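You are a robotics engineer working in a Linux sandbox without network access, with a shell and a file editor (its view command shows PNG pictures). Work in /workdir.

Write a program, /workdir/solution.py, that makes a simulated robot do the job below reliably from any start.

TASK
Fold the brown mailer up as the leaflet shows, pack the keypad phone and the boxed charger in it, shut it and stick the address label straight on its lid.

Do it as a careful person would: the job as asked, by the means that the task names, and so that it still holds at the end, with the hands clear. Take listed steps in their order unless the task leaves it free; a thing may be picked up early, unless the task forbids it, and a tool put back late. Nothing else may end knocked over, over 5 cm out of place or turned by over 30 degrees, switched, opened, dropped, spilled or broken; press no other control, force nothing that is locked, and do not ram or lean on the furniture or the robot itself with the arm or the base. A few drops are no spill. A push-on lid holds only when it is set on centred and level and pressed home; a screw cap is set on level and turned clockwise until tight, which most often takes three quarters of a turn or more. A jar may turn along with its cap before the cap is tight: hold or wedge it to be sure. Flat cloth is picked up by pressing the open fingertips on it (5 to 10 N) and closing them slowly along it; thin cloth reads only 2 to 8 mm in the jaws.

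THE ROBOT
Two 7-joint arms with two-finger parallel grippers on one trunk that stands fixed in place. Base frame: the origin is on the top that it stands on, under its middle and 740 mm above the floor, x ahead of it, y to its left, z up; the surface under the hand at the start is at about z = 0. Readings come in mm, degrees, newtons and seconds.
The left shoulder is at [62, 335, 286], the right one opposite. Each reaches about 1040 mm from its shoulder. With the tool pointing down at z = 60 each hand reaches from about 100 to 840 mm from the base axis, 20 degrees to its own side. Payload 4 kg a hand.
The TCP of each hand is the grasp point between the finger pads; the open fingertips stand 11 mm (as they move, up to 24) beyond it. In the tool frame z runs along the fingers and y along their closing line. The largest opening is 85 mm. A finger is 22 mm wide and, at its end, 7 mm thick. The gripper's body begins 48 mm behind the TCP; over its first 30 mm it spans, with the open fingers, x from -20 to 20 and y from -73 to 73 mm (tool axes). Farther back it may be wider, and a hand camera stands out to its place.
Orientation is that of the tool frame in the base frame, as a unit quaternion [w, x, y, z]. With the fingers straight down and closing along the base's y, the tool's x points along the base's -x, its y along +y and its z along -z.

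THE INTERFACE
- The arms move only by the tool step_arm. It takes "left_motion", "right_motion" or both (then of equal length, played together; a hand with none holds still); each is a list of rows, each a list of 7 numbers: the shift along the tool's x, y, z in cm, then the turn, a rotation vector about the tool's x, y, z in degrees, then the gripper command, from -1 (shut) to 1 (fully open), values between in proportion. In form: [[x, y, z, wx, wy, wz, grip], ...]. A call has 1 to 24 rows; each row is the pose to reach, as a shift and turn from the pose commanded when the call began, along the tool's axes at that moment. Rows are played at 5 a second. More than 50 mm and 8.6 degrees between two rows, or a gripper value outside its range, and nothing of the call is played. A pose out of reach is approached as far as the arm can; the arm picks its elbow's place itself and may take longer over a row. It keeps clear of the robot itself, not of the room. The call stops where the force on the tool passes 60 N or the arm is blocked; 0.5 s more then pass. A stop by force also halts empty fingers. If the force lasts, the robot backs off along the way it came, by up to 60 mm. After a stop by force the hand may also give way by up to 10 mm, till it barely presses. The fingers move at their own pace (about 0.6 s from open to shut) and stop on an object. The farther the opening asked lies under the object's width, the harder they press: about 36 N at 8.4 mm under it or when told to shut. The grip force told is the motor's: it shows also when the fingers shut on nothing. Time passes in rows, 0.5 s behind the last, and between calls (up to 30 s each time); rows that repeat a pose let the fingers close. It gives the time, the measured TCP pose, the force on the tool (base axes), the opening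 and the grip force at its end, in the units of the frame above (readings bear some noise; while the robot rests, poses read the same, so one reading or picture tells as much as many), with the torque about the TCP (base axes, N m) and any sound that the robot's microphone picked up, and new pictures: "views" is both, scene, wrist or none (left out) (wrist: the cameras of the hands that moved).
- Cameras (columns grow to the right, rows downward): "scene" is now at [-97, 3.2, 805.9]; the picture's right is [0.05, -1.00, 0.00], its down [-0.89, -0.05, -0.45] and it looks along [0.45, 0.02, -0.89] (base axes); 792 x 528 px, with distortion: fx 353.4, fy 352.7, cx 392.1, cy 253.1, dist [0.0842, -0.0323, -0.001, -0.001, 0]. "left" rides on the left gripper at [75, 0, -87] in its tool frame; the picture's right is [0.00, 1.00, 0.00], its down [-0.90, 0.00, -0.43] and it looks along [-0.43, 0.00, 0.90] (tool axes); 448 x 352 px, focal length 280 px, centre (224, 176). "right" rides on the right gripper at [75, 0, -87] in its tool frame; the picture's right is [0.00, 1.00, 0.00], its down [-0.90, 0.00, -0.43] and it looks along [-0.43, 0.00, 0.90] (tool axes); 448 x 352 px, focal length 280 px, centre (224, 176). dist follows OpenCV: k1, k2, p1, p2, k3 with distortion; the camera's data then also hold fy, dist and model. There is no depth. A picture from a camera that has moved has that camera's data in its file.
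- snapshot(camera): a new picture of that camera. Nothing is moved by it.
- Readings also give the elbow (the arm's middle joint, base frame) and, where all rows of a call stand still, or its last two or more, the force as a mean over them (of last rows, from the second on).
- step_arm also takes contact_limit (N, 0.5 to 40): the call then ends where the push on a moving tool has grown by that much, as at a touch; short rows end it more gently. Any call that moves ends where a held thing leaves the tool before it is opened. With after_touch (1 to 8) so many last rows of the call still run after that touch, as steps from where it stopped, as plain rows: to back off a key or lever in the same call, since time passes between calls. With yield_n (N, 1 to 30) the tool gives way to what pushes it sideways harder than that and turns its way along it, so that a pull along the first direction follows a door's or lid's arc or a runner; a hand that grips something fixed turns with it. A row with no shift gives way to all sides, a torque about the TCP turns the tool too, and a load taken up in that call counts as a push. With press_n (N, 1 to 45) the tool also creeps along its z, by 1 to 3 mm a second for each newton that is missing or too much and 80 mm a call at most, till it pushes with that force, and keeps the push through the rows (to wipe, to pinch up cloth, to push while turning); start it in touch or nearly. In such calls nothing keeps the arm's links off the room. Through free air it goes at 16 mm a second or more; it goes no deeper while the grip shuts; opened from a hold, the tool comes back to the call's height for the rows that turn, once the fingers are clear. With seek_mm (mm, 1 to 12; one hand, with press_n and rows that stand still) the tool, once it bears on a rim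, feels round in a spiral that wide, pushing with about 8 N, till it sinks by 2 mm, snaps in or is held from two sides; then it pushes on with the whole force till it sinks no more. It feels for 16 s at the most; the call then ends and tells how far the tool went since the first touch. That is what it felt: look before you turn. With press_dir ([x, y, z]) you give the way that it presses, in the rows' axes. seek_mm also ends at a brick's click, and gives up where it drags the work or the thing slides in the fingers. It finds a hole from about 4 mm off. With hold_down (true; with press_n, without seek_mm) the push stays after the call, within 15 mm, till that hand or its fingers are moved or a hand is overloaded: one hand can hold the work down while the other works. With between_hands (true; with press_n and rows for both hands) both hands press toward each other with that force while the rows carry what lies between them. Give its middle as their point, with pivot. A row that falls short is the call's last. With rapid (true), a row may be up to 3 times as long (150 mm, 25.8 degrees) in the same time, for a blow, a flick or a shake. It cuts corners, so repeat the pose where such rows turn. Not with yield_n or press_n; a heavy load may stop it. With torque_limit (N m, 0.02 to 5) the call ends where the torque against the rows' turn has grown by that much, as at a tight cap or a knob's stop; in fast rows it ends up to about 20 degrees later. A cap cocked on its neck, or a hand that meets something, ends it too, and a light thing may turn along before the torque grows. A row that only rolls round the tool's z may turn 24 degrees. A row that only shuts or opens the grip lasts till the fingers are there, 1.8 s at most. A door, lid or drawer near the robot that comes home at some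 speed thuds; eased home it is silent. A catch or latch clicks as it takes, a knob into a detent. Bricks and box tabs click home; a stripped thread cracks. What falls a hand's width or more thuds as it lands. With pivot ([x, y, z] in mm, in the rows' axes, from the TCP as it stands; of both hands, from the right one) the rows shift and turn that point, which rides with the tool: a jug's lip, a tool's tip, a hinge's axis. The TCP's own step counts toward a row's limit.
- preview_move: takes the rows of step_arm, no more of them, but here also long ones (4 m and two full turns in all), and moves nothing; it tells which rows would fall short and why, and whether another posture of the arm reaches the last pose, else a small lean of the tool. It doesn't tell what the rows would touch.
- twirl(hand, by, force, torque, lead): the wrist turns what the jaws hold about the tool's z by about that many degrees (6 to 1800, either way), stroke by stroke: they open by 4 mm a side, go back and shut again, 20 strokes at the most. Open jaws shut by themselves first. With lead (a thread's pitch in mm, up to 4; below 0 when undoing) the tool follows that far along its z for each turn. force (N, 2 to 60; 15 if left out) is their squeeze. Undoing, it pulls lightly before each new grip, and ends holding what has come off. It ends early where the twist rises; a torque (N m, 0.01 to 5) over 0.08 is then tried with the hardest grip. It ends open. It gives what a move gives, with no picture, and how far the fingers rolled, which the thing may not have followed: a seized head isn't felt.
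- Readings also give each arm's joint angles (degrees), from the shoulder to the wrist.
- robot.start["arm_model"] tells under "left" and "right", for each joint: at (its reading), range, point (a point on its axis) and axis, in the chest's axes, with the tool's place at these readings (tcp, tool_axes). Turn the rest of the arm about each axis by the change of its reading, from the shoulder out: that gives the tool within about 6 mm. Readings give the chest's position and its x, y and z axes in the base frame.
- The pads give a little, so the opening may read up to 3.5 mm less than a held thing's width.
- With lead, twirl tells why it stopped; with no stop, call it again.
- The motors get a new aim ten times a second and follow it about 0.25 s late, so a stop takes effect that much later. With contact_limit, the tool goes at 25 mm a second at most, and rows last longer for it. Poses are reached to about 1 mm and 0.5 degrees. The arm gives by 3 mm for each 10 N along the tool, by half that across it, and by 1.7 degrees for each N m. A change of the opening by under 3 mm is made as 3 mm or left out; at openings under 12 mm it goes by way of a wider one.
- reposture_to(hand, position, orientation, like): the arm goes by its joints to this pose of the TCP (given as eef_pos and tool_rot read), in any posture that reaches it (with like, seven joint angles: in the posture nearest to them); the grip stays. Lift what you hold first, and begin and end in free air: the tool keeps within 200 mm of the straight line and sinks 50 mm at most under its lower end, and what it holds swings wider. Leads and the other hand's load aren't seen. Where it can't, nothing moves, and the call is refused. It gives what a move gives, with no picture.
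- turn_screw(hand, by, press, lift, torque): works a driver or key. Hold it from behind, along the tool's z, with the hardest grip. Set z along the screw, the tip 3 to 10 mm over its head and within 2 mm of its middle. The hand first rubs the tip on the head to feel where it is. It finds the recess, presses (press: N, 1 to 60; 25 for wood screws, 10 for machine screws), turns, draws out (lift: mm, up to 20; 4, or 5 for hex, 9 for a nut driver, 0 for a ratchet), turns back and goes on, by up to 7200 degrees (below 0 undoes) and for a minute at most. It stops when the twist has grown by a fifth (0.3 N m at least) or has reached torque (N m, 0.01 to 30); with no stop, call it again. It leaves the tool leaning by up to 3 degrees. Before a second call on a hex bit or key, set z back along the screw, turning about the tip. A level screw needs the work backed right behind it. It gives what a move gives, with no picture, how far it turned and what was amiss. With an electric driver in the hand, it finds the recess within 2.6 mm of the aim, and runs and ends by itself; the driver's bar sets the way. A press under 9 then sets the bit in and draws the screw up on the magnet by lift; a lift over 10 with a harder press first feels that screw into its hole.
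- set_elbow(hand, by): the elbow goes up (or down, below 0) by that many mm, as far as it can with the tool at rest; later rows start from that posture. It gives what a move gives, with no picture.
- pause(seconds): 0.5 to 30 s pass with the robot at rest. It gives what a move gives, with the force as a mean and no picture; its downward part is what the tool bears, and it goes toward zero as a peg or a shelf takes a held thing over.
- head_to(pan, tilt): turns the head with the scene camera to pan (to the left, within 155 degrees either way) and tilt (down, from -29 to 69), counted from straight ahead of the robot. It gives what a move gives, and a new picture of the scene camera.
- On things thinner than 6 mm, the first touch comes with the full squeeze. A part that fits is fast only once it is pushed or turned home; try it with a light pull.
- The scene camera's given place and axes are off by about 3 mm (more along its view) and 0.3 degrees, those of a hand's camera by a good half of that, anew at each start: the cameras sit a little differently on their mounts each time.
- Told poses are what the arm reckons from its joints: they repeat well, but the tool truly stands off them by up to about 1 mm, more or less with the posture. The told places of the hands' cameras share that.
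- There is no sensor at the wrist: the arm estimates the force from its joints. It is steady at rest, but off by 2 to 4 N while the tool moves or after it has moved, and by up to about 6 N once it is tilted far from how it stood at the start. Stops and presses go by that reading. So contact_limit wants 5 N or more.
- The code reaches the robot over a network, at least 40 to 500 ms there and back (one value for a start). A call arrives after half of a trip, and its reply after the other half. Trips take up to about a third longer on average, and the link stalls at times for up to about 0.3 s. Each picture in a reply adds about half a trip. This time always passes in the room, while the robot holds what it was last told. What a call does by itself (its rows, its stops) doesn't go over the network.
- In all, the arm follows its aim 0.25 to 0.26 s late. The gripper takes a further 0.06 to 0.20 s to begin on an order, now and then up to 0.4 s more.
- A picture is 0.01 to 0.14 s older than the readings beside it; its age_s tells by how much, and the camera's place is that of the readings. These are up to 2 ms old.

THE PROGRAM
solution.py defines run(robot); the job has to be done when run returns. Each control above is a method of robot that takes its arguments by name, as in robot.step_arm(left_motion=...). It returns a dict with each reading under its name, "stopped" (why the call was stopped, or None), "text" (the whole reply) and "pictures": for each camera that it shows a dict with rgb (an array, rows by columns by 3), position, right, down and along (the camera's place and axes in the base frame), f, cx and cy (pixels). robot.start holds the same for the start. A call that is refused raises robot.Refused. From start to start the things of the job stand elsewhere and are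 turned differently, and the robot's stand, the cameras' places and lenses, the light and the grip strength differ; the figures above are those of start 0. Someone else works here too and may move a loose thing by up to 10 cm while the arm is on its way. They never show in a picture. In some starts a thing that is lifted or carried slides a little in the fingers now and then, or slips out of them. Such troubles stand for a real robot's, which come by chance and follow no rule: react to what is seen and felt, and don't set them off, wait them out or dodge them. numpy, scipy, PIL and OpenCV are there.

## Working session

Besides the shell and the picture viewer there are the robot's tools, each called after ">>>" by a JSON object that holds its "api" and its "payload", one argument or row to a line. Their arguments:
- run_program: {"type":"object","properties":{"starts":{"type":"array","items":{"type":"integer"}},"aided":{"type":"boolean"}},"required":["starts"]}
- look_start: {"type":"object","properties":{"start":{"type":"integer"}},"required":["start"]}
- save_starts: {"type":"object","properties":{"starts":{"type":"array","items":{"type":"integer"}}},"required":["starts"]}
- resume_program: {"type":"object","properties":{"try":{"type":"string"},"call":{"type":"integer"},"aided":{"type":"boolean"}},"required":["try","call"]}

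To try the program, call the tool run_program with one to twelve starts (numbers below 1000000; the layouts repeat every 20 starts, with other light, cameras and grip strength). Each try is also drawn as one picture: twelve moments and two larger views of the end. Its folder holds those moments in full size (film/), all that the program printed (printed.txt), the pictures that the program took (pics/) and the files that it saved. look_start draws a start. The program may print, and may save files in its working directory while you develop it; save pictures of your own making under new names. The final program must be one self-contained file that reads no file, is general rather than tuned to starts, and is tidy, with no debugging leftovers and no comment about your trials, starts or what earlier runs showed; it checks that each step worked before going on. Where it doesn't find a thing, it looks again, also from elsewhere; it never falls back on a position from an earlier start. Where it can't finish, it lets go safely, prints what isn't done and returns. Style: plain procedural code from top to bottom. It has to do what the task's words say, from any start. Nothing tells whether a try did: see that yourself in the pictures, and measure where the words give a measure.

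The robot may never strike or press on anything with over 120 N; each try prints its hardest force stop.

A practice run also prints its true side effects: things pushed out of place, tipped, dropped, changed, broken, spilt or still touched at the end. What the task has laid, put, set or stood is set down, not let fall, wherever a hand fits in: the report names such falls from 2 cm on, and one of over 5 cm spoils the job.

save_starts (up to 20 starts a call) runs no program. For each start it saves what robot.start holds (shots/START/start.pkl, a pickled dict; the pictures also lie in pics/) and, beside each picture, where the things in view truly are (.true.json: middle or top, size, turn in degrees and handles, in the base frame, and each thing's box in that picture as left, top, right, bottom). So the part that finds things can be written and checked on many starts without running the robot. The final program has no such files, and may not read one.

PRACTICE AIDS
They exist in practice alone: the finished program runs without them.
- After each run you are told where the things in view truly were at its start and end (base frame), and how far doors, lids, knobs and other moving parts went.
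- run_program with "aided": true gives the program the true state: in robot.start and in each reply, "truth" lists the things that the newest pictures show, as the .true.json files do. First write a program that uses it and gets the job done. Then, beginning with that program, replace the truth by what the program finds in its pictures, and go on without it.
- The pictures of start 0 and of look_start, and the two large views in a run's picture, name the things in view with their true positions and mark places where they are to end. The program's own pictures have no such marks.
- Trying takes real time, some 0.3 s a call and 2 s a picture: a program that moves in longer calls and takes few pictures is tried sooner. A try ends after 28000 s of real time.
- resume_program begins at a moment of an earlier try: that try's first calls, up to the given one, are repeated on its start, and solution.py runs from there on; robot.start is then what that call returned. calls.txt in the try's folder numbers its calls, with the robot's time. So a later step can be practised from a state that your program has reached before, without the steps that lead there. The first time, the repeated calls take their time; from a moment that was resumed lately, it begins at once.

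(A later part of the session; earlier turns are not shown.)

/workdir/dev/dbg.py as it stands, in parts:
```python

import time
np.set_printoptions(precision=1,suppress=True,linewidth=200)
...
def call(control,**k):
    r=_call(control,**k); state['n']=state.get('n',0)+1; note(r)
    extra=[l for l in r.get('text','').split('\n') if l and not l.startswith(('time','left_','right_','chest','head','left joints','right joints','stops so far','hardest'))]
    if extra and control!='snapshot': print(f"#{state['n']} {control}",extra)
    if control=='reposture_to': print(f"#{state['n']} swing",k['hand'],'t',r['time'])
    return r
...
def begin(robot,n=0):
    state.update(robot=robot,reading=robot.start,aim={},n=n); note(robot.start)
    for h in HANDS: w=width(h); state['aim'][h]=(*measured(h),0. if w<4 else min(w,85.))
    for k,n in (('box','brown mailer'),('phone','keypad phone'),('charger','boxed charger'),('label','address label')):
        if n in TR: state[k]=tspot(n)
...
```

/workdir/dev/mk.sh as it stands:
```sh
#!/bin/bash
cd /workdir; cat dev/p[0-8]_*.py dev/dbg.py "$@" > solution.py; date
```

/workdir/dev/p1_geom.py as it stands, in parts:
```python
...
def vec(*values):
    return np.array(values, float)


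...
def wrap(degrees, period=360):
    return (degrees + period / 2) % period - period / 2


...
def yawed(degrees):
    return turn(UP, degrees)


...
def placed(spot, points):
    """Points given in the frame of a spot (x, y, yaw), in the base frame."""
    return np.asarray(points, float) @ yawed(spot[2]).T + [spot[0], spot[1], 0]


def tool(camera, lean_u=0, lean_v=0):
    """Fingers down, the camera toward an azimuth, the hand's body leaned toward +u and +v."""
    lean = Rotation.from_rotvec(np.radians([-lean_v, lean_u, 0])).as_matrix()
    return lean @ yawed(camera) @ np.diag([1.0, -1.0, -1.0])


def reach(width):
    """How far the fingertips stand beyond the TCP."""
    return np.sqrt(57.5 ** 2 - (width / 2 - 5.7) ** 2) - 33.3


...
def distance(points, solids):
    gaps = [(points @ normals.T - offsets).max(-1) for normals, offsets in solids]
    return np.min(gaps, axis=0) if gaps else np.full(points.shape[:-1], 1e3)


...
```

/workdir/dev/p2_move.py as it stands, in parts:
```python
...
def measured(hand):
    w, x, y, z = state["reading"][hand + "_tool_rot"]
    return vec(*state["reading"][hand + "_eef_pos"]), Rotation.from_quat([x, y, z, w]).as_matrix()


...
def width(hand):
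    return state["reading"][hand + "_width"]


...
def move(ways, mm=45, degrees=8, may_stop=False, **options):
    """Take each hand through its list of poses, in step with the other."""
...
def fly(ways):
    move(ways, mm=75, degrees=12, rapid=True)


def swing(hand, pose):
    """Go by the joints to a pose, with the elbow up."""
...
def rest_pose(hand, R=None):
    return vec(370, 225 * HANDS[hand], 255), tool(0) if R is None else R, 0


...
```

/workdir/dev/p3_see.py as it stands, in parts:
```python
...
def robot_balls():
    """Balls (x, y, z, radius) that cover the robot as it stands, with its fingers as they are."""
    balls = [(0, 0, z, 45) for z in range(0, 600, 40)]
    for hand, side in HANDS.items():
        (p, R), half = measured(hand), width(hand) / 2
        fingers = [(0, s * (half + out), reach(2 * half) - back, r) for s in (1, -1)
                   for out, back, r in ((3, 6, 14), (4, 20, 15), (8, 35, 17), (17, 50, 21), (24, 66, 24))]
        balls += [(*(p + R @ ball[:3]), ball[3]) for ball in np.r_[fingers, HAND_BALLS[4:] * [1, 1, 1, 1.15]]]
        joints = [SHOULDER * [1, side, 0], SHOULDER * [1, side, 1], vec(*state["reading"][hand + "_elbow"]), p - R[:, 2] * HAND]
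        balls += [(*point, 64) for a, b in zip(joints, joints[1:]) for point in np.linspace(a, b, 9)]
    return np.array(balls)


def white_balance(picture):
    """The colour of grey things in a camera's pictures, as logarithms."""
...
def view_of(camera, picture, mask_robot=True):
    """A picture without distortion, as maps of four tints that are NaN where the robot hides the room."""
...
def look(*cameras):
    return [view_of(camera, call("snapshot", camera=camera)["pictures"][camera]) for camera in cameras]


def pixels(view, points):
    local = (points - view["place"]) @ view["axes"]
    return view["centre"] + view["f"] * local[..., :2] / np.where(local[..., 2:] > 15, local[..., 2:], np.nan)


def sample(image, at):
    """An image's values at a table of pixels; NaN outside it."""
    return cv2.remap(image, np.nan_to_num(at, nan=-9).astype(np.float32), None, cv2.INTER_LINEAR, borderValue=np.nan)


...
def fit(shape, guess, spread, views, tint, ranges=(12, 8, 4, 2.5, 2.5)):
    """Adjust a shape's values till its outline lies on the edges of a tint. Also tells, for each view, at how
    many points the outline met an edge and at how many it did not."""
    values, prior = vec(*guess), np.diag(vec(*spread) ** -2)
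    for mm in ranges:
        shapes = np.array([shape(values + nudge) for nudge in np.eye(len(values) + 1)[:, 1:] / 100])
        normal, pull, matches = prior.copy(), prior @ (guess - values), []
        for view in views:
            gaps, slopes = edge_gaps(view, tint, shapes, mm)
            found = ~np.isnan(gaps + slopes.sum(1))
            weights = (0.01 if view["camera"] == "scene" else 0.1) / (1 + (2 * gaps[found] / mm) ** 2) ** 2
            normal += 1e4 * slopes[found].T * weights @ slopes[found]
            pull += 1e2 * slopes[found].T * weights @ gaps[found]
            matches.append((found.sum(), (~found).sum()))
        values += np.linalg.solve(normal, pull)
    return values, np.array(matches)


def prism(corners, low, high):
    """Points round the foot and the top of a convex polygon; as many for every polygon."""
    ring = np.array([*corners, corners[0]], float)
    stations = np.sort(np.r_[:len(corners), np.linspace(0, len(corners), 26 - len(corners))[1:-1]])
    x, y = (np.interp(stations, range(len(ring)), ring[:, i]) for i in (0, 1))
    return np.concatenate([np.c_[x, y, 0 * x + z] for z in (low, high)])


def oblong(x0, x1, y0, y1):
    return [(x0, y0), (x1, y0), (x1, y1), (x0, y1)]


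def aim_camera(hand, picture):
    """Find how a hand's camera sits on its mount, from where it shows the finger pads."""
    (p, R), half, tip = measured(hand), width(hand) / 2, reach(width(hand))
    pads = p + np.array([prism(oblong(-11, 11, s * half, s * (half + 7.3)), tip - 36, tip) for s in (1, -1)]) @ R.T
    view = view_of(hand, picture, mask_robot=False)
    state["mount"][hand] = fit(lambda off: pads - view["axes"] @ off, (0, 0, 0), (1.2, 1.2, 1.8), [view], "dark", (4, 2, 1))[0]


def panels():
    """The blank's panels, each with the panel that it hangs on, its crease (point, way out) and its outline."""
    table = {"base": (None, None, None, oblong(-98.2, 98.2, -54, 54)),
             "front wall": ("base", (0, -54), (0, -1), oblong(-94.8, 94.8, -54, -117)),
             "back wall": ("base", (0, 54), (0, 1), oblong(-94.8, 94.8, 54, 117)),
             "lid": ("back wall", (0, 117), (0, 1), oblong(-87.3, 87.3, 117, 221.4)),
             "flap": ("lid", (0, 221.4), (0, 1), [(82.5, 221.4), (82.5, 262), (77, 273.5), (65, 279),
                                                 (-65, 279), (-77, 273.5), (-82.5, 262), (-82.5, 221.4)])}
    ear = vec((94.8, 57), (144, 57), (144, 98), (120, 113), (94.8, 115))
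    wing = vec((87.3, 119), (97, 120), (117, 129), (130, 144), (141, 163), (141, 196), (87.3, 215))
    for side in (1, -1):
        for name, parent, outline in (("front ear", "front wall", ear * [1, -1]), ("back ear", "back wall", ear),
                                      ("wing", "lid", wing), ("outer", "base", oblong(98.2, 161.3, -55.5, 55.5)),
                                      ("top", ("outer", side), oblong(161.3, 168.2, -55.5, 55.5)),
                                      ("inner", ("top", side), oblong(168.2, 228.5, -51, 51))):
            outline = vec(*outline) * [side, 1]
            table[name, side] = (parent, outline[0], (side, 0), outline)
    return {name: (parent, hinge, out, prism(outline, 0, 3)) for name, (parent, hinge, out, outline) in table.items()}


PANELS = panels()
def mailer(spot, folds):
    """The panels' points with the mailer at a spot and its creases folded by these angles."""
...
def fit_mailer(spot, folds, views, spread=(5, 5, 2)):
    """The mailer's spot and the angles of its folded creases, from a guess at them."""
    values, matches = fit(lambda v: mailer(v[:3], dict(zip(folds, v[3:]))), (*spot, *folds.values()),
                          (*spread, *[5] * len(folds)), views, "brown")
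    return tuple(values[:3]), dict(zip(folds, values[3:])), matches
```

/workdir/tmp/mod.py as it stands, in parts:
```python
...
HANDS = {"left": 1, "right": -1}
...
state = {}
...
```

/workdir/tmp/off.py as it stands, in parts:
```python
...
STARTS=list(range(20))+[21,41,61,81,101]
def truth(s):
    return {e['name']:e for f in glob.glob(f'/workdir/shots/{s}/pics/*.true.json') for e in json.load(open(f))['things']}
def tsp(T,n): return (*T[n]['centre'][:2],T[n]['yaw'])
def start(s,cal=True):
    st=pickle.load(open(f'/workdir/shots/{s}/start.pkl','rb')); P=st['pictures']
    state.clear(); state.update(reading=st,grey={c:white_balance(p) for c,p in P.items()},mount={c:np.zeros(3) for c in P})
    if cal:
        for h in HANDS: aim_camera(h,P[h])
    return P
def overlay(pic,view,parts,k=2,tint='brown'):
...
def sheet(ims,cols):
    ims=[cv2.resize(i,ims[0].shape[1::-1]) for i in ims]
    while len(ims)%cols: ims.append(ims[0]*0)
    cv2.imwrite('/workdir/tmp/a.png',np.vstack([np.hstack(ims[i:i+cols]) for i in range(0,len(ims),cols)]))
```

View /workdir/tmp/a.png

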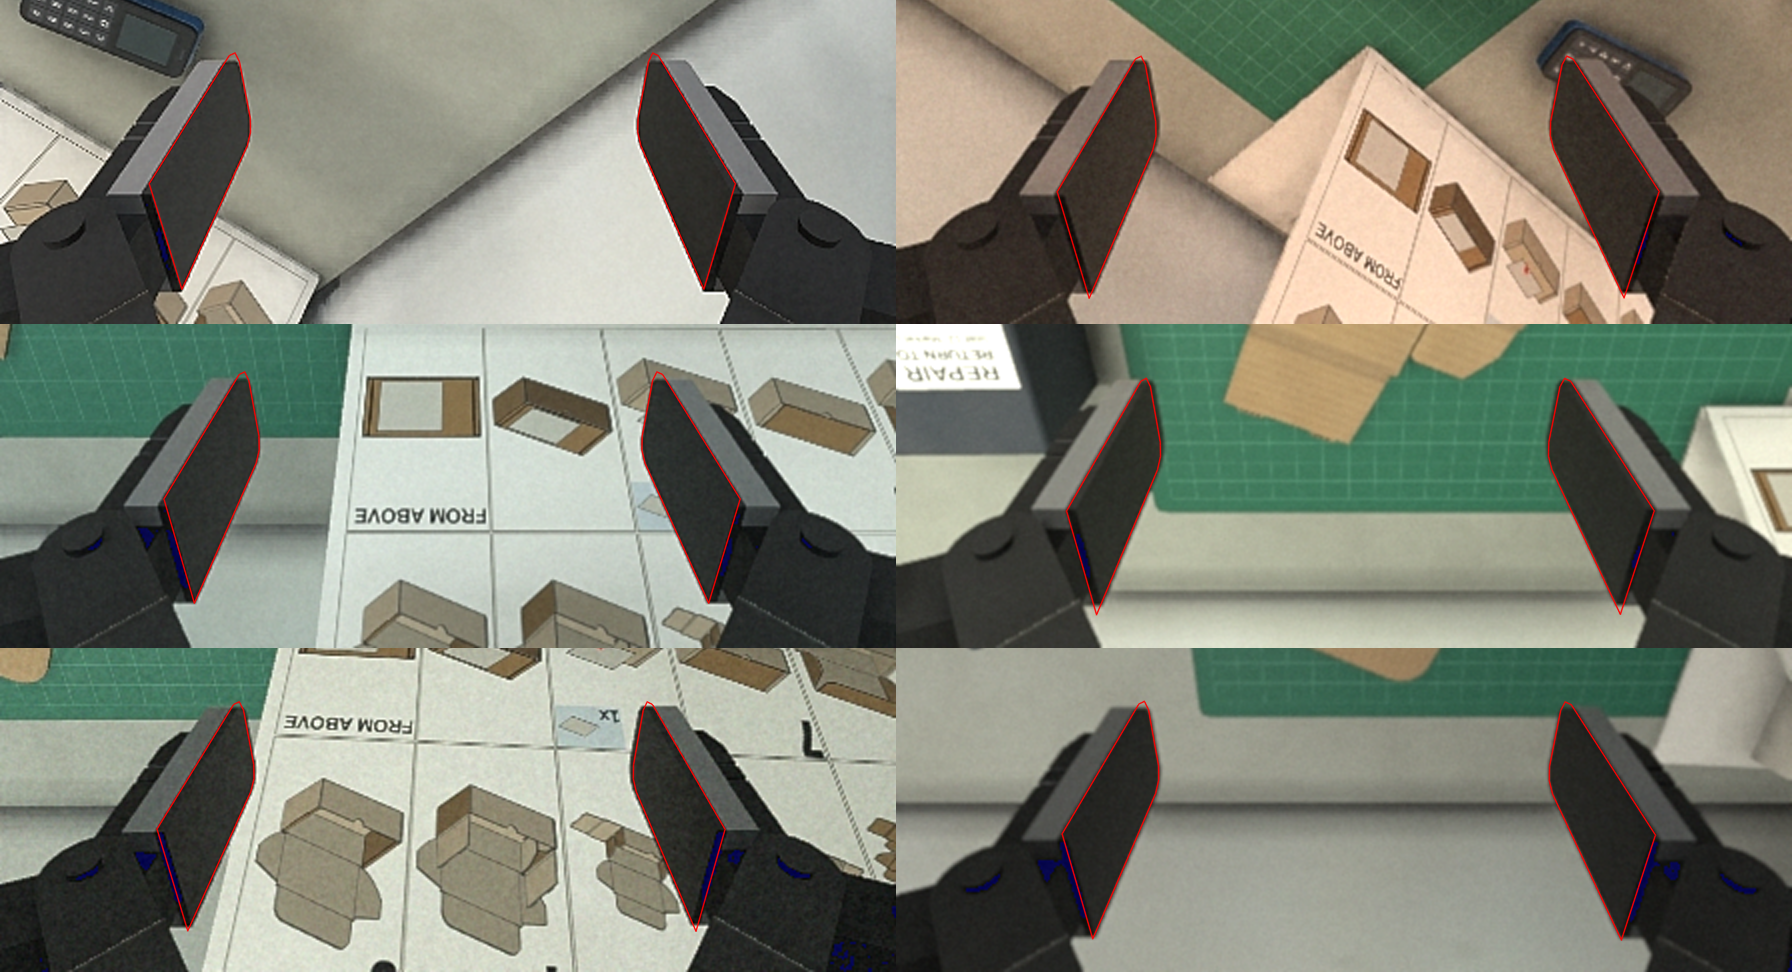

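```bash
cd /workdir; python3 - <<'E'
s=open('dev/p3_see.py').read()
a=s.index('def aim_camera'); b=s.index('def panels')
s=s[:a]+'''def aim_camera(hand, picture):
    """Find how a hand's camera sits on its mount, from where it shows the dark faces of the open finger pads."""
    (p, R), half = measured(hand), width(hand) / 2
    face = vec((12.7, -38), (12.7, -4.6), (11.4, -1.8), (8.5, -0.6), (-6.1, -0.6), (-9, -1.8), (-10.3, -4.6), (-10.3, -38))
    pads = p + np.array([prism(face + [0, reach(2 * half)], y, y)[:, [0, 2, 1]] for y in (half, -half)]) @ R.T
    view = view_of(hand, picture, mask_robot=False)
    state["mount"][hand] = fit(lambda off: pads - view["axes"] @ off, (0, 0, 0), (1.5, 1.5, 2), [view], "dark", (5, 5, 3, 2))[0]


'''+s[b:]
s+='''

def search(marks, views, centre, extent, step, turns):
    """The best spot for a pattern of marks on a grid round a centre, and its score: above 0 where it shows.

    A mark is a tint with a row of points that have it and, mostly, a row of neighbours that have it less."""
    xs, ys = np.meshgrid(*(centre[i] + np.arange(-extent[i], extent[i] + 1, step) for i in (0, 1)))
    origins, best = np.c_[xs.ravel(), ys.ravel(), 0 * xs.ravel()], (-np.inf, None)
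    for yaw in centre[2] + vec(*turns):
        score = 0
        for view, (tint, *rows) in product(views, marks):
            values = [sample(view[tint], pixels(view, origins[:, None] + row @ yawed(yaw).T)) for row in rows]
            score += np.nan_to_num(np.clip(values[0] - values[1] - 0.5, -1, 0.5) if rows[1:] else values[0]).mean(1)
        best = max(best, (score.max() / len(marks), (*origins[score.argmax(), :2], yaw)), key=lambda option: option[0])
    return best


def rim(tint, x0, x1, y0, y1, z, gap, sides=range(4)):
    """The mark for the sides of an oblong that has a tint."""
    rows = [vec(*oblong(x0 + g, x1 - g, y0 + g, y1 - g)) for g in (gap, -gap)]
    return (tint, *(np.array([(*(row[i] + (row[(i + 1) % 4] - row[i]) * t), z) for i in sides for t in (0.2, 0.4, 0.6, 0.8)])
                    for row in rows))


STRIPE = 10.5
THINGS = {"mat": ("green", prism(oblong(-220, 220, -234, 234), 0, 0), 16, 90),
          "label": ("white", prism(oblong(-55, 55, -46, 46), 75, 75), 7, 360),
          "phone": ("dark", prism([(56, 16), (49, 23.5), (-49, 23.5), (-56, 16), (-56, -16), (-49, -23.5), (49, -23.5), (56, -16)], 3, 16), 8, 180),
          "charger": ("white", prism(oblong(-37, 37, -22, STRIPE), 24, 24), 6, 360)}
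MARKS = {"mat": [rim("green", -220, 220, -234, 234, 0, 16)],
         "label": [rim("white", -55, 55, -46, 46, 75, 5), rim("dark", -60, 60, 46, 96, 75, 9)],
         "phone": [rim("dark", -58, 58, -26, 26, 12, 10)],
         "charger": [rim("white", -37, 37, -22, STRIPE, 24, 6), rim("green", -37, 37, STRIPE, 22, 24, 5.5, [0])]}


def find(name, views, centre, extent):
    """The spot of a thing within an extent round a centre, or None."""
    tint, points, step, period = THINGS[name]
    stride = 4 if name == "mat" else 10
    _, spot = search(MARKS[name], views, (*centre[:2], 0), extent, step, range(0, period, stride))
    score, spot = search(MARKS[name], views, spot, (step, step), step / 4, np.linspace(-stride, stride, 9))
    spot, matches = fit(lambda v: placed(v, points)[None], spot, (9, 9, 9), views, tint, (5, 4, 3, 2))
    print('find', name, round(score, 2), spot, matches.tolist())
    return score, tuple(spot)


def search_mailer(folds, views, centre, extent, turns):
    points = np.concatenate([part.mean(0) + (part[::6] - part.mean(0)) * 0.8 for part in mailer((0, 0, 0), folds)])
    _, spot = search([("brown", points)], views, centre, extent, 16, turns)
    return search([("brown", points)], views, spot, (16, 16), 4, range(-8, 9, 2))
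'''
open('dev/p3_see.py','w').write(s)
E
cat > tmp/t2.py <<'E'
exec(open('/workdir/tmp/off.py').read())
_print=print
def print(*a): pass
import sys
for s in STARTS[int(sys.argv[1]):20:2]:
    P=start(s); T=truth(s); V=[view_of(c,P[c]) for c in ('scene','left','right')]; out=f'{s:2d}'; t0=time.time()
    sc,b=search_mailer({},V,(350,100,0),(250,350),range(0,360,10)); b,_,m=fit_mailer(b,{},V,(20,20,9)); e=np.array(b)-tsp(T,'brown mailer'); e[2]=wrap(e[2]); out+=f' B {sc:.2f} {e} {m.sum(0)} t{time.time()-t0:.0f}'
    sc,m=find('mat',V[:1],(400,0),(160,320)); out+=f' M {sc:.2f} {np.array(m).round()}'
    for n,k,c,x in (('label','address label',(300,-320),(250,280)),('phone','keypad phone',(340,280),(300,440)),('charger','boxed charger',(340,280),(300,440))):
        sc,p=find(n,V,c,x); e=np.array(p)-tsp(T,k) if k in T else np.array([999.,0,0]); e[2]=wrap(e[2],THINGS[n][3]); out+=f' {n[0].upper()} {sc:.2f} {e}'
    _print(out,f't{time.time()-t0:.0f}',flush=True)
E
export OMP_NUM_THREADS=1 OPENBLAS_NUM_THREADS=1; timeout 550 python3 tmp/t2.py 0 > tmp/o0 2>&1 & timeout 550 python3 tmp/t2.py 1 > tmp/o1 2>&1; wait; sort -n tmp/o0 tmp/o1
```

```text
 0 B 0.47 [  71.9  -14.8 -112.8] [ 41 160] t1 M 0.15 [324.   5.  43.] L 0.46 [ 3.9 -1.4 -2. ] P 1.06 [-8.4  2.5  0.5] C 0.98 [-0.6 -1.3 -0. ] t7
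 1 B 0.66 [  19.7  -78.6 -105.2] [ 62 264] t1 M 0.29 [440.  83.   2.] L 0.67 [0.6 6.9 1.1] P 0.75 [5.9 0.1 0.3] C 1.00 [ 0.6 -0.4 -0.4] t8
 2 B 0.61 [ 24.6 -94.6 133.2] [ 38 252] t1 M 0.37 [424.  36.   0.] L 0.34 [-12.1   6.5  90.1] P 0.49 [-16.    5.   -4.5] C 0.50 [-14.9   2.   -4.8] t8
 3 B 0.60 [ 76.8 -43.2 126.3] [ 35 218] t1 M 0.19 [373. -16.   1.] L 0.33 [ 0.7 -4.7  5.9] P 0.54 [-0.8 -6.4  8.7] C 0.37 [ -3.7  -3.  -10.4] t7
 4 B 0.62 [ 0.2  0.1 -0.6] [315  12] t1 M 0.29 [412.  27.  -0.] L 0.49 [-0.5  5.1 -0.4] P 0.56 [345.    0.3  42.1] C 0.99 [0.8 0.2 0.6] t7
 5 B 0.69 [ 97.4 -30.1 105.2] [ 42 189] t1 M 0.29 [427. 232.  -1.] L 0.13 [ 180.8 -350.4  -25.7] P 0.35 [ 416.7 -235.8   31.2] C 0.56 [ 2.5 -1.2 -2.3] t7
 6 B 0.88 [ 18.9 -57.1 130.4] [ 54 226] t1 M 0.24 [ 431. -169.   -1.] L 0.20 [ 6.  22.  -3.4] P 0.27 [276.1  11.4   4.1] C 0.63 [ 172.2  -61.9 -155.3] t8
 7 B 0.62 [ 1.6 -0.2  0.1] [188   4] t1 M 0.12 [384.  88.  46.] L 0.38 [-4.1 -5.3 -0.4] P 0.53 [-0.3  2.1  0.6] C 1.00 [-1.4  0.4 -0.4] t7
 8 B 0.64 [-66.8  40.3  99.2] [ 52 217] t1 M 0.25 [448.  29.   1.] L 0.36 [ 3.5 -2.5  1.5] P 0.45 [1.9 2.7 5.6] C 1.00 [ 0.1 -1.4 -0.2] t8
 9 B 0.55 [-5.9  2.2 -1.5] [188  59] t1 M 0.17 [424. -68.   6.] L 0.89 [ 1.3  0.6 -0. ] P 0.65 [ 295.7 -108.6   40.7] C 1.00 [ 1.1  0.1 -0.3] t8
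10 B 0.52 [  20.1   73.5 -132.6] [ 23 189] t1 M 0.33 [416.  34.   2.] L 0.36 [-0.9 -3.4 -1.5] P 0.59 [ 2.2 -7.9 -7.4] C 0.99 [-0.6  1.2  1.1] t7
11 B 0.37 [ 0.4  0.8 -0.2] [152   4] t1 M 0.17 [436. -80.  -1.] L 0.63 [-0.4  3.   0.2] P 0.42 [-1.4 -0.3 -2.3] C 0.78 [ 3.6 -1.7 -1.4] t7
12 B 0.57 [-0.2  1.4 -0.2] [251   9] t1 M 0.18 [439. -74.  -0.] L 0.45 [ 9.1 -2.9  0.9] P 0.57 [1.5 3.1 8.4] C 0.45 [ 0.4 -0.   1. ] t8
13 B 0.66 [-0.6  0.3  0.1] [269   5] t1 M 0.41 [425. -67.   1.] L 0.52 [1.1 1.1 0.7] P 0.46 [-8.  -3.6  5.7] C 1.00 [-0.1  0.5 -0.5] t8
14 B 0.57 [ 0.4 -0.  -0.3] [224   6] t1 M 0.26 [417. -77.   2.] L 0.74 [-0.6  1.3 -0.1] P 0.63 [477.2  58.7  -4.5] C 0.88 [-2.3 -4.  -0.4] t8
15 B 0.85 [-0.8 -0.3  0.1] [275  17] t1 M 0.22 [420.  25.  -1.] L 0.42 [ 7.2 -2.5  2.8] P 0.51 [  3.    3.7 -12.3] C 0.50 [ 2.2 -9.  -4.7] t8
16 B 0.81 [  78.2   51.1 -129.3] [ 39 221] t1 M 0.15 [440.  28.   2.] L 0.47 [ 3.3 -4.9 -0.8] P 0.46 [ 4.4 -2.6 -5.8] C 0.59 [ 369.  -184.2   92.7] t8
17 B 0.82 [ 69.4 -27.   84.6] [ 32 270] t1 M 0.13 [ 440. -180.   -3.] L 0.58 [ 1.3 -0.2 -0.3] P 0.42 [-0.2  6.7  6.9] C 0.45 [337.9  35.7 -82.7] t8
18 B 0.77 [-0.3 -0.8 -0.4] [271  18] t1 M 0.19 [421. -70.   2.] L 0.27 [-5.9 -1.8 -4.2] P 0.58 [412.8  72.3 -67.2] C 0.79 [ 1.7 -0.2 -0.5] t8
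19 B 0.64 [-39.3  71.4 105.2] [ 40 216] t1 M 0.17 [432. 121.   4.] L 0.45 [ 9.1 -6.4  1. ] P 0.36 [ 8.1 -9.6 11.5] C 0.88 [ 107.4 -199.9 -171.2] t7
```

```bash
cd /workdir; cat > tmp/t3.py <<'E'
exec(open('/workdir/tmp/off.py').read())
ims=[]
for s in (1,19):
    P=start(s); T=truth(s); v=view_of('scene',P['scene'])
    ims.append(overlay(P['scene'],v,mailer(tsp(T,'brown mailer'),{}),1))
    for t in ('brown','white'):
        g=v[t]-np.nanmedian(v[t])*(t!='brown'); ims.append(cv2.cvtColor(np.nan_to_num(np.clip(128+g*(250 if t=='brown' else 50),0,255),nan=128).astype(np.uint8),cv2.COLOR_GRAY2BGR))
    print(sample(v['brown'],np.array([[[400.,200],[400.3,200.4],[-3,4],[np.nan,3]]])))
sheet(ims,3)
E
python3 tmp/t3.py
```

```text
[[-0.5 -0.5  nan  nan]]
[[-0.5 -0.5  nan  nan]]
```

View /workdir/tmp/a.png

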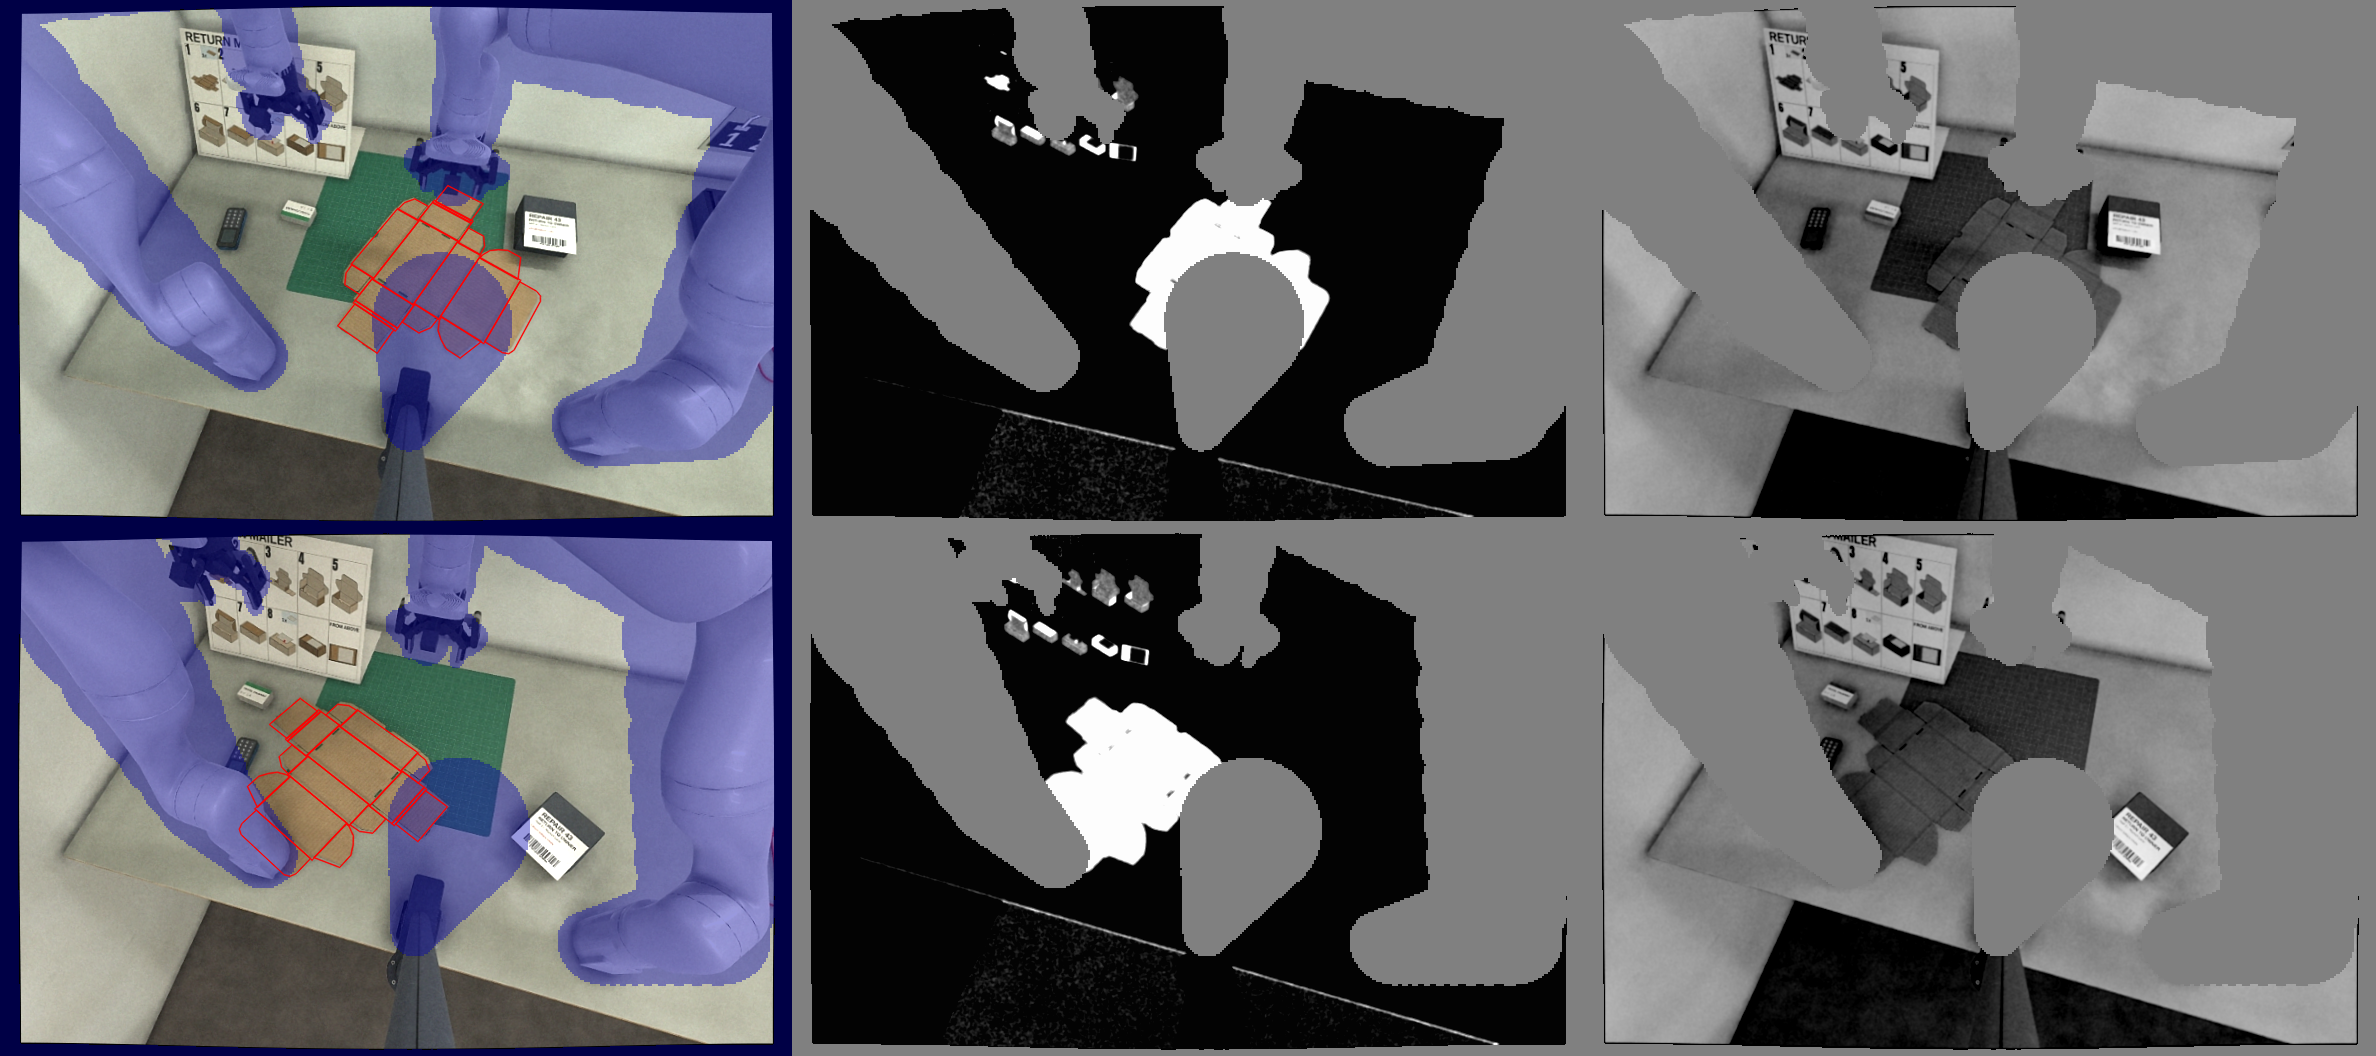

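```bash
cd /workdir; python3 - <<'E'
s=open('dev/p3_see.py').read()
s=s.replace("balls = [(0, 0, z, 45) for z in range(0, 600, 40)]","balls = [(-10, 0, z, 42) for z in range(0, 200, 40)]")
s=s.replace("if rows[1:] else values[0])","if rows[1:] else values[0] - 0.3)")
s=s.replace('''weights = (0.01 if view["camera"] == "scene" else 0.1) / (1 + (2 * gaps[found] / mm) ** 2) ** 2''','''weights = (0.01 if view["camera"] == "scene" else 0.1) / (1 + (1.5 * gaps[found] / mm) ** 2) ** 2''')
s=s.replace("spot, (9, 9, 9), views, tint, (5, 4, 3, 2))","spot, (30, 30, 30), views, tint, (6, 4, 3, 2.5))")
open('dev/p3_see.py','w').write(s)
E
export OMP_NUM_THREADS=1 OPENBLAS_NUM_THREADS=1; timeout 550 python3 tmp/t2.py 0 > tmp/o0 2>&1 & timeout 550 python3 tmp/t2.py 1 > tmp/o1 2>&1; wait; sort -n tmp/o0 tmp/o1
```

```text
 0 B 0.13 [  76.2    0.5 -102.1] [ 41 216] t1 M 0.15 [319.   4.  50.] L 0.46 [ 3.6 -2.  -0.3] P 1.07 [-7.7  4.   0.7] C 0.98 [-0.4 -1.1 -0. ] t8
 1 B 0.16 [-107.5  -54.7  117.6] [ 47 307] t1 M 0.19 [437.  84.   0.] L 0.67 [0.5 6.3 2. ] P 0.75 [ 5.5 -0.   0.5] C 1.00 [ 0.5 -0.4 -0.2] t8
 2 B 0.18 [ 20.4 -85.  126.6] [ 37 278] t1 M 0.31 [422.  32.  -0.] L 0.34 [-12.1   6.5  90. ] P 0.49 [-14.6   6.6  -6.3] C 0.50 [-12.3   2.7  -2. ] t8
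 3 B 0.25 [ 0.  -0.1  0. ] [311  22] t1 M 0.29 [380. -15.  -0.] L 0.33 [-1.7 -4.2  0.8] P 0.54 [-0.1 -4.4  7. ] C 0.50 [-2.  -6.6 -1.2] t8
 4 B 0.27 [ 0.2  0.1 -0.6] [351   9] t1 M 0.18 [424.  40.   0.] L 0.49 [-0.5  5.1 -0.4] P 0.56 [345.6   0.9  42.4] C 0.99 [0.9 0.2 0.3] t7
 5 B 0.15 [ 74.8 -33.5 100.3] [ 45 195] t1 M 0.27 [427. 225.  -0.] L 0.47 [0.4 0.9 0.6] P 0.59 [  72.3 -644.5   71.2] C 0.56 [ 1.2 -0.8 -0.6] t7
 6 B 0.17 [  68.3    2.7 -131.3] [ 37 269] t1 M 0.25 [ 432. -171.   -1.] L 0.20 [ 5.  27.8 13. ] P 0.45 [ 1.1  4.9 -1.5] C 0.50 [ 1.3  2.7 -3.6] t7
 7 B 0.16 [28.5 75.5 99.9] [ 43 173] t1 M 0.22 [382.  83.  42.] L 0.48 [ 1.  -1.  -0.8] P 0.53 [0.4 1.6 1.3] C 1.00 [-1.4  0.4 -0.4] t7
 8 B 0.21 [-65.1  38.1 102.2] [ 49 267] t1 M 0.19 [438.  26.  -0.] L 0.36 [ 3.5 -3.4  0.2] P 0.45 [ 5.9 -1.3  0.6] C 1.00 [-0.7 -0.9  0. ] t8
 9 B 0.20 [ 0.1 -0.1 -0.2] [275   4] t1 M 0.03 [431. -67.   1.] L 0.89 [ 1.3  0.5 -0.1] P 0.65 [ 295.5 -109.4   40.7] C 1.00 [ 1.1  0.1 -0.2] t8
10 B 0.15 [  18.6   70.3 -131.9] [ 35 241] t1 M 0.20 [427.  31.   1.] L 0.36 [-1.8 -3.8  0.6] P 0.59 [  2.6  -7.  -10.2] C 0.99 [-0.3  1.4  0.4] t8
11 B 0.10 [  14.7  -75.  -102. ] [ 26 168] t1 M 0.11 [429. -73.  -1.] L 0.63 [-0.4  2.6 -0. ] P 0.42 [0.  0.6 0.1] C 0.78 [ 3.7 -1.7 -1.4] t8
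12 B 0.25 [-0.2  1.4 -0.2] [282  13] t1 M 0.08 [512. 323.  68.] L 0.45 [ 9.  -3.7 -0. ] P 0.57 [0.2 2.5 7.8] C 0.45 [0.3 0.3 0.3] t8
13 B 0.33 [0.  0.4 0.1] [321  11] t1 M 0.37 [425. -71.   0.] L 0.52 [1.2 1.  0.8] P 0.46 [-4.4 -1.5  0.3] C 1.00 [ 0.2  0.4 -0.4] t8
14 B 0.11 [45.2 47.  99.1] [ 53 177] t1 M 0.11 [423. -73.   0.] L 0.73 [-0.5  1.2 -0.2] P 0.61 [477.6  59.2  -1.7] C 0.89 [-2.3 -4.2 -0. ] t8
15 B 0.15 [-59.1 -46.5 -98. ] [ 57 220] t1 M 0.16 [434.  27.  -2.] L 0.42 [ 6.5 -3.7  1.1] P 0.51 [  2.5   4.6 -11.8] C 0.50 [ 3.5 -6.7 -2.1] t8
16 B 0.18 [ 50.  -76.1 130.8] [ 43 258] t1 M 0.22 [436.  27.  -0.] L 0.50 [ 3.1 -4.1 -0.5] P 0.46 [ 3.2 -0.3 -1.4] C 0.59 [ 369.2 -185.1   91.7] t8
17 B 0.20 [ 39.3 -60.3  96.5] [ 72 212] t1 M 0.22 [ 429. -171.   -0.] L 0.58 [ 1.3 -0.3 -0.3] P 0.43 [-2.4  0.9 -0.1] C 0.50 [-4.3  0.1 -0.8] t8
18 B 0.17 [ -59.7  -56.4 -100.8] [ 53 255] t1 M 0.16 [427. -76.   1.] L 0.27 [-3.5 -2.1 -0.6] P 0.57 [411.   69.6 -67.8] C 0.79 [ 1.7 -0.2 -0.6] t8
19 B 0.19 [-46.  175.3  72.8] [ 33 188] t1 M 0.19 [440. 125.   0.] L 0.50 [ 7.4 -5.4  1. ] P 0.36 [ 5.6 -3.5  2.7] C 0.88 [ 107.3 -199.8 -171.2] t8
```

```bash
cd /workdir; cat > tmp/t3.py <<'E'
exec(open('/workdir/tmp/off.py').read())
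ims=[]
for s in (1,8):
    P=start(s); T=truth(s); V=[view_of(c,P[c]) for c in ('scene','left','right')]
    points = np.concatenate([part.mean(0) + (part[::6] - part.mean(0)) * 0.8 for part in mailer((0, 0, 0), {})])
    sc,b=search_mailer({},V,(350,100,0),(250,350),range(0,360,10))
    for sp in (tsp(T,'brown mailer'),b):
        print(sp,[(round(float(np.nansum(x-.3)/x.size),2),int(np.isnan(x).sum()),int((x<0).sum())) for v in V for x in [sample(v['brown'],pixels(v,placed(sp,points))[None])]],len(points))
    for v in V: ims.append(overlay(P[v['camera']],v,mailer(b,{}),1))
sheet(ims,3)
E
python3 tmp/t3.py
```

```text
(349.0, 45.0, 157.0) [(0.12, 4, 9), (0.03, 114, 0), (0.12, 54, 0)] 136
(np.int64(240), np.int64(-6), np.float64(274.0)) [(0.04, 0, 21), (0.03, 117, 0), (0.09, 52, 4)] 136
(434.0, 13.0, 87.0) [(0.1, 0, 11), (0.09, 66, 1), (0.07, 91, 0)] 136
(np.int64(372), np.int64(54), np.float64(188.0)) [(0.06, 0, 18), (0.09, 64, 2), (0.06, 74, 4)] 136
```

```bash
cd /workdir; python3 - <<'E'
s=open('dev/p3_see.py').read()
a=s.index('def search(marks'); b=s.index('def rim(')
s=s[:a]+'''def grid(centre, extent, step):
    xs, ys = np.meshgrid(*(centre[i] + np.arange(-extent[i], extent[i] + 1.0, step) for i in (0, 1)))
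    return np.c_[xs.ravel(), ys.ravel(), 0 * xs.ravel()]


def search(marks, views, origins, step, yaws):
    """The score, above 0 where it shows, and the spot of the best match for a pattern of marks.

    A mark is a tint with a row of points that have it and, mostly, a row of neighbours that have it less."""
    def best(origins, yaw):
        score = 0
        for view, (tint, *rows) in product(views, marks):
            values = [sample(view[tint], pixels(view, origins[:, None] + row @ yawed(yaw).T)) for row in rows]
            score += np.nan_to_num(np.clip(values[0] - values[1] - 0.5, -1, 0.5) if rows[1:] else values[0] - 0.25).mean(1)
        return score.max() / len(marks), (*origins[score.argmax(), :2], yaw)

    leads = sorted(best(origins, yaw) for yaw in yaws)[-10:]
    return max(best(grid(spot, (step, step), step / 3), spot[2] + yaws.step * share)
               for _, spot in leads for share in (-0.4, -0.2, 0, 0.2, 0.4))


'''+s[b:]
a=s.index('STRIPE = ')
s=s[:a]+'''PHONE = [(56, 16), (49, 23.5), (-49, 23.5), (-56, 16), (-56, -16), (-49, -23.5), (49, -23.5), (56, -16)]
THINGS = {"mat": ("green", prism(oblong(-220, 220, -234, 234), 0, 0), 14, range(0, 180, 3)),
          "label": ("white", prism(oblong(-55, 55, -46, 46), 75, 75), 6, range(0, 360, 8)),
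          "phone": ("dark", prism(PHONE, 3, 16), 8, range(0, 180, 10)),
          "charger": ("white", prism(oblong(-37, 37, -22, 10.5), 24, 24), 6, range(0, 360, 10))}
MARKS = {"mat": [rim("green", -220, 220, -234, 234, 0, 18)],
         "label": [rim("white", -55, 55, -46, 46, 75, 5), rim("dark", -60, 60, 46, 96, 75, 9)],
         "phone": [rim("dark", -58, 58, -26, 26, 12, 10)],
         "charger": [rim("white", -37, 37, -22, 10.5, 24, 6), rim("green", -37, 37, 10.5, 22, 24, 5.5, [0])]}


def find(name, views, centre, extent, solids=()):
    """The spot of a thing within an extent round a centre and outside some solids, or None."""
    tint, points, step, yaws = THINGS[name]
    origins = grid(centre, extent, step)
    score, spot = search(MARKS[name], views, origins[distance(origins, solids) > 0], step, yaws)
    spot, matches = fit(lambda v: placed(v, points)[None], spot, (20, 20, 20), views, tint, (6, 4, 3, 2.5))
    print('find', name, round(score, 2), spot, matches.tolist())
    return score, tuple(spot)


def search_mailer(folds, views, centre, extent, yaws):
    parts = [part for name, part in zip(PANELS, mailer((0, 0, 0), folds)) if name[0] != "top"]
    points = np.concatenate([0.35 * part.mean(0) + 0.65 * part[:24:4] for part in parts])
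    return search([("brown", points)], views, grid(centre, extent, 12), 12, yaws)
'''
open('dev/p3_see.py','w').write(s)
s=open('dev/dbg.py').read()
s=s.replace("    extra=[l","    if control=='snapshot' and state.get('keep'): pickle.dump({k:v for k,v in r.items() if k!='text'}|{'mount':state['mount'],'grey':state['grey'],'folds':state.get('folds'),'box':state.get('box')},gzip.open(f\"look{state['n']:03d}.pkl\",'wb',1))\n    extra=[l")
s=s.replace("import time","import time,pickle,gzip")
s=s.replace("    for k,n in (('box'","    state.update(grey={c:vec(-.01,0,-.1) for c in ('scene','left','right')},mount={c:np.zeros(3) for c in ('scene','left','right')})\n    for k,n in (('box'")
open('dev/dbg.py','w').write(s)
E
sed -i "s/range(0,360,10)); b/range(0,360,6)); b/; s/THINGS\[n\]\[3\])/THINGS[n][3].stop)/" tmp/t2.py
cat > dev/e26.py <<'E'
def run(robot):
    begin(robot); state['keep']=1; P=robot.start['pictures']
    state['grey']={c:white_balance(p) for c,p in P.items()}
    for h in HANDS: aim_camera(h,P[h])
    for h in ('right','left'): swing(h,rest_pose(h))
    move({h:[rest_pose(h)] for h in HANDS}); look('scene','left','right')
    fly({'left':[(vec(300,430,290),tool(20),0)],'right':[(vec(330,-420,290),tool(-20),0)]}); look('scene','left','right')
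E
dev/mk.sh dev/e26.py
export OMP_NUM_THREADS=1 OPENBLAS_NUM_THREADS=1; timeout 550 python3 tmp/t2.py 0 > tmp/o0 2>&1 & timeout 550 python3 tmp/t2.py 1 > tmp/o1 2>&1; wait; sort -n tmp/o0 tmp/o1 | cut -c1-85
```

```text
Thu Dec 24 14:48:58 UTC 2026
 0 B 0.35 [ 0.2  0.6 -0.3] [264   8] t2 M 0.19 [315.   1.  49.] L 0.46 [ 3.7 -1.8 -0.
 1 B 0.44 [ 0.3  0.5 -0.2] [312  16] t2 M 0.19 [435.  84.   0.] L 0.67 [1.1 5.2 3.3] 
 2 B 0.39 [-1.1  0.2  0.3] [240  92] t3 M 0.30 [423.  35.   1.] L 0.44 [-4.9 11.7  0.
 3 B 0.45 [-0.  -0.1  0. ] [307  25] t2 M 0.28 [377. -24.   1.] L 0.34 [-1.7 -4.   0.
 4 B 0.45 [ 0.2  0.1 -0.6] [352   9] t2 M 0.19 [424.  39.   0.] L 0.48 [-0.5  5.1 -0.
 5 B 0.46 [-0.4 -1.1 -0.3] [257   6] t2 M 0.26 [431. 227.  -1.] L 0.48 [0.4 0.9 0.6] 
 6 B 0.50 [ 0.3  0.2 -0.5] [312   5] t2 M 0.25 [ 432. -167.  179.] L 0.20 [ 4.  18.8 
 7 B 0.37 [ 1.7 -0.   0.1] [209   8] t2 M 0.25 [381.  64. 132.] L 0.48 [ 1.1 -1.2 -0.
 8 B 0.47 [-0.4  0.7  0.6] [295  17] t2 M 0.22 [437.  27. 180.] L 0.36 [ 3.6 -3.3  0.
 9 B 0.40 [ 1.  -0.3  0.2] [275  10] t2 M 0.05 [418. -64. 100.] L 0.90 [ 1.3  0.5 -0.
10 B 0.36 [-0.1  0.1 -0.2] [277   6] t2 M 0.20 [425.  33.   2.] L 0.36 [-1.6 -3.6  0.
11 B 0.28 [0.6 0.3 0.5] [192   6] t2 M 0.14 [441. -77.   2.] L 0.63 [-0.4  2.7 -0. ] 
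12 B 0.37 [-0.2  1.4 -0.3] [281  14] t2 M 0.08 [511. 324.  68.] L 0.46 [ 9.1 -3.5  0.
13 B 0.44 [ 0.1  0.4 -0. ] [317  16] t2 M 0.37 [425. -72.   0.] L 0.52 [1.2 1.  0.8] 
14 B 0.39 [ 0.3 -0.  -0.3] [252   8] t2 M 0.12 [419. -68.   2.] L 0.74 [-0.5  1.2 -0.
15 B 0.48 [-0.7 -0.2  0.1] [303  16] t2 M 0.17 [433.  29. 178.] L 0.42 [ 7.  -3.6  0.
16 B 0.54 [ 0.4  0.7 -0.6] [318   9] t2 M 0.21 [436.  26.  -0.] L 0.50 [ 3.3 -3.5 -0.
17 B 0.51 [ 0.2  0.4 -0.1] [295  10] t2 M 0.17 [ 429. -171.   -0.] L 0.58 [ 1.3 -0.3 
18 B 0.48 [-0.3 -0.8 -0.4] [304  20] t2 M 0.17 [427. -76.   1.] L 0.27 [-3.5 -2.1 -0.
19 B 0.36 [-0.  -0.2 -0.2] [231  22] t2 M 0.17 [439. 125.   1.] L 0.50 [ 6.8 -5.   0.
```

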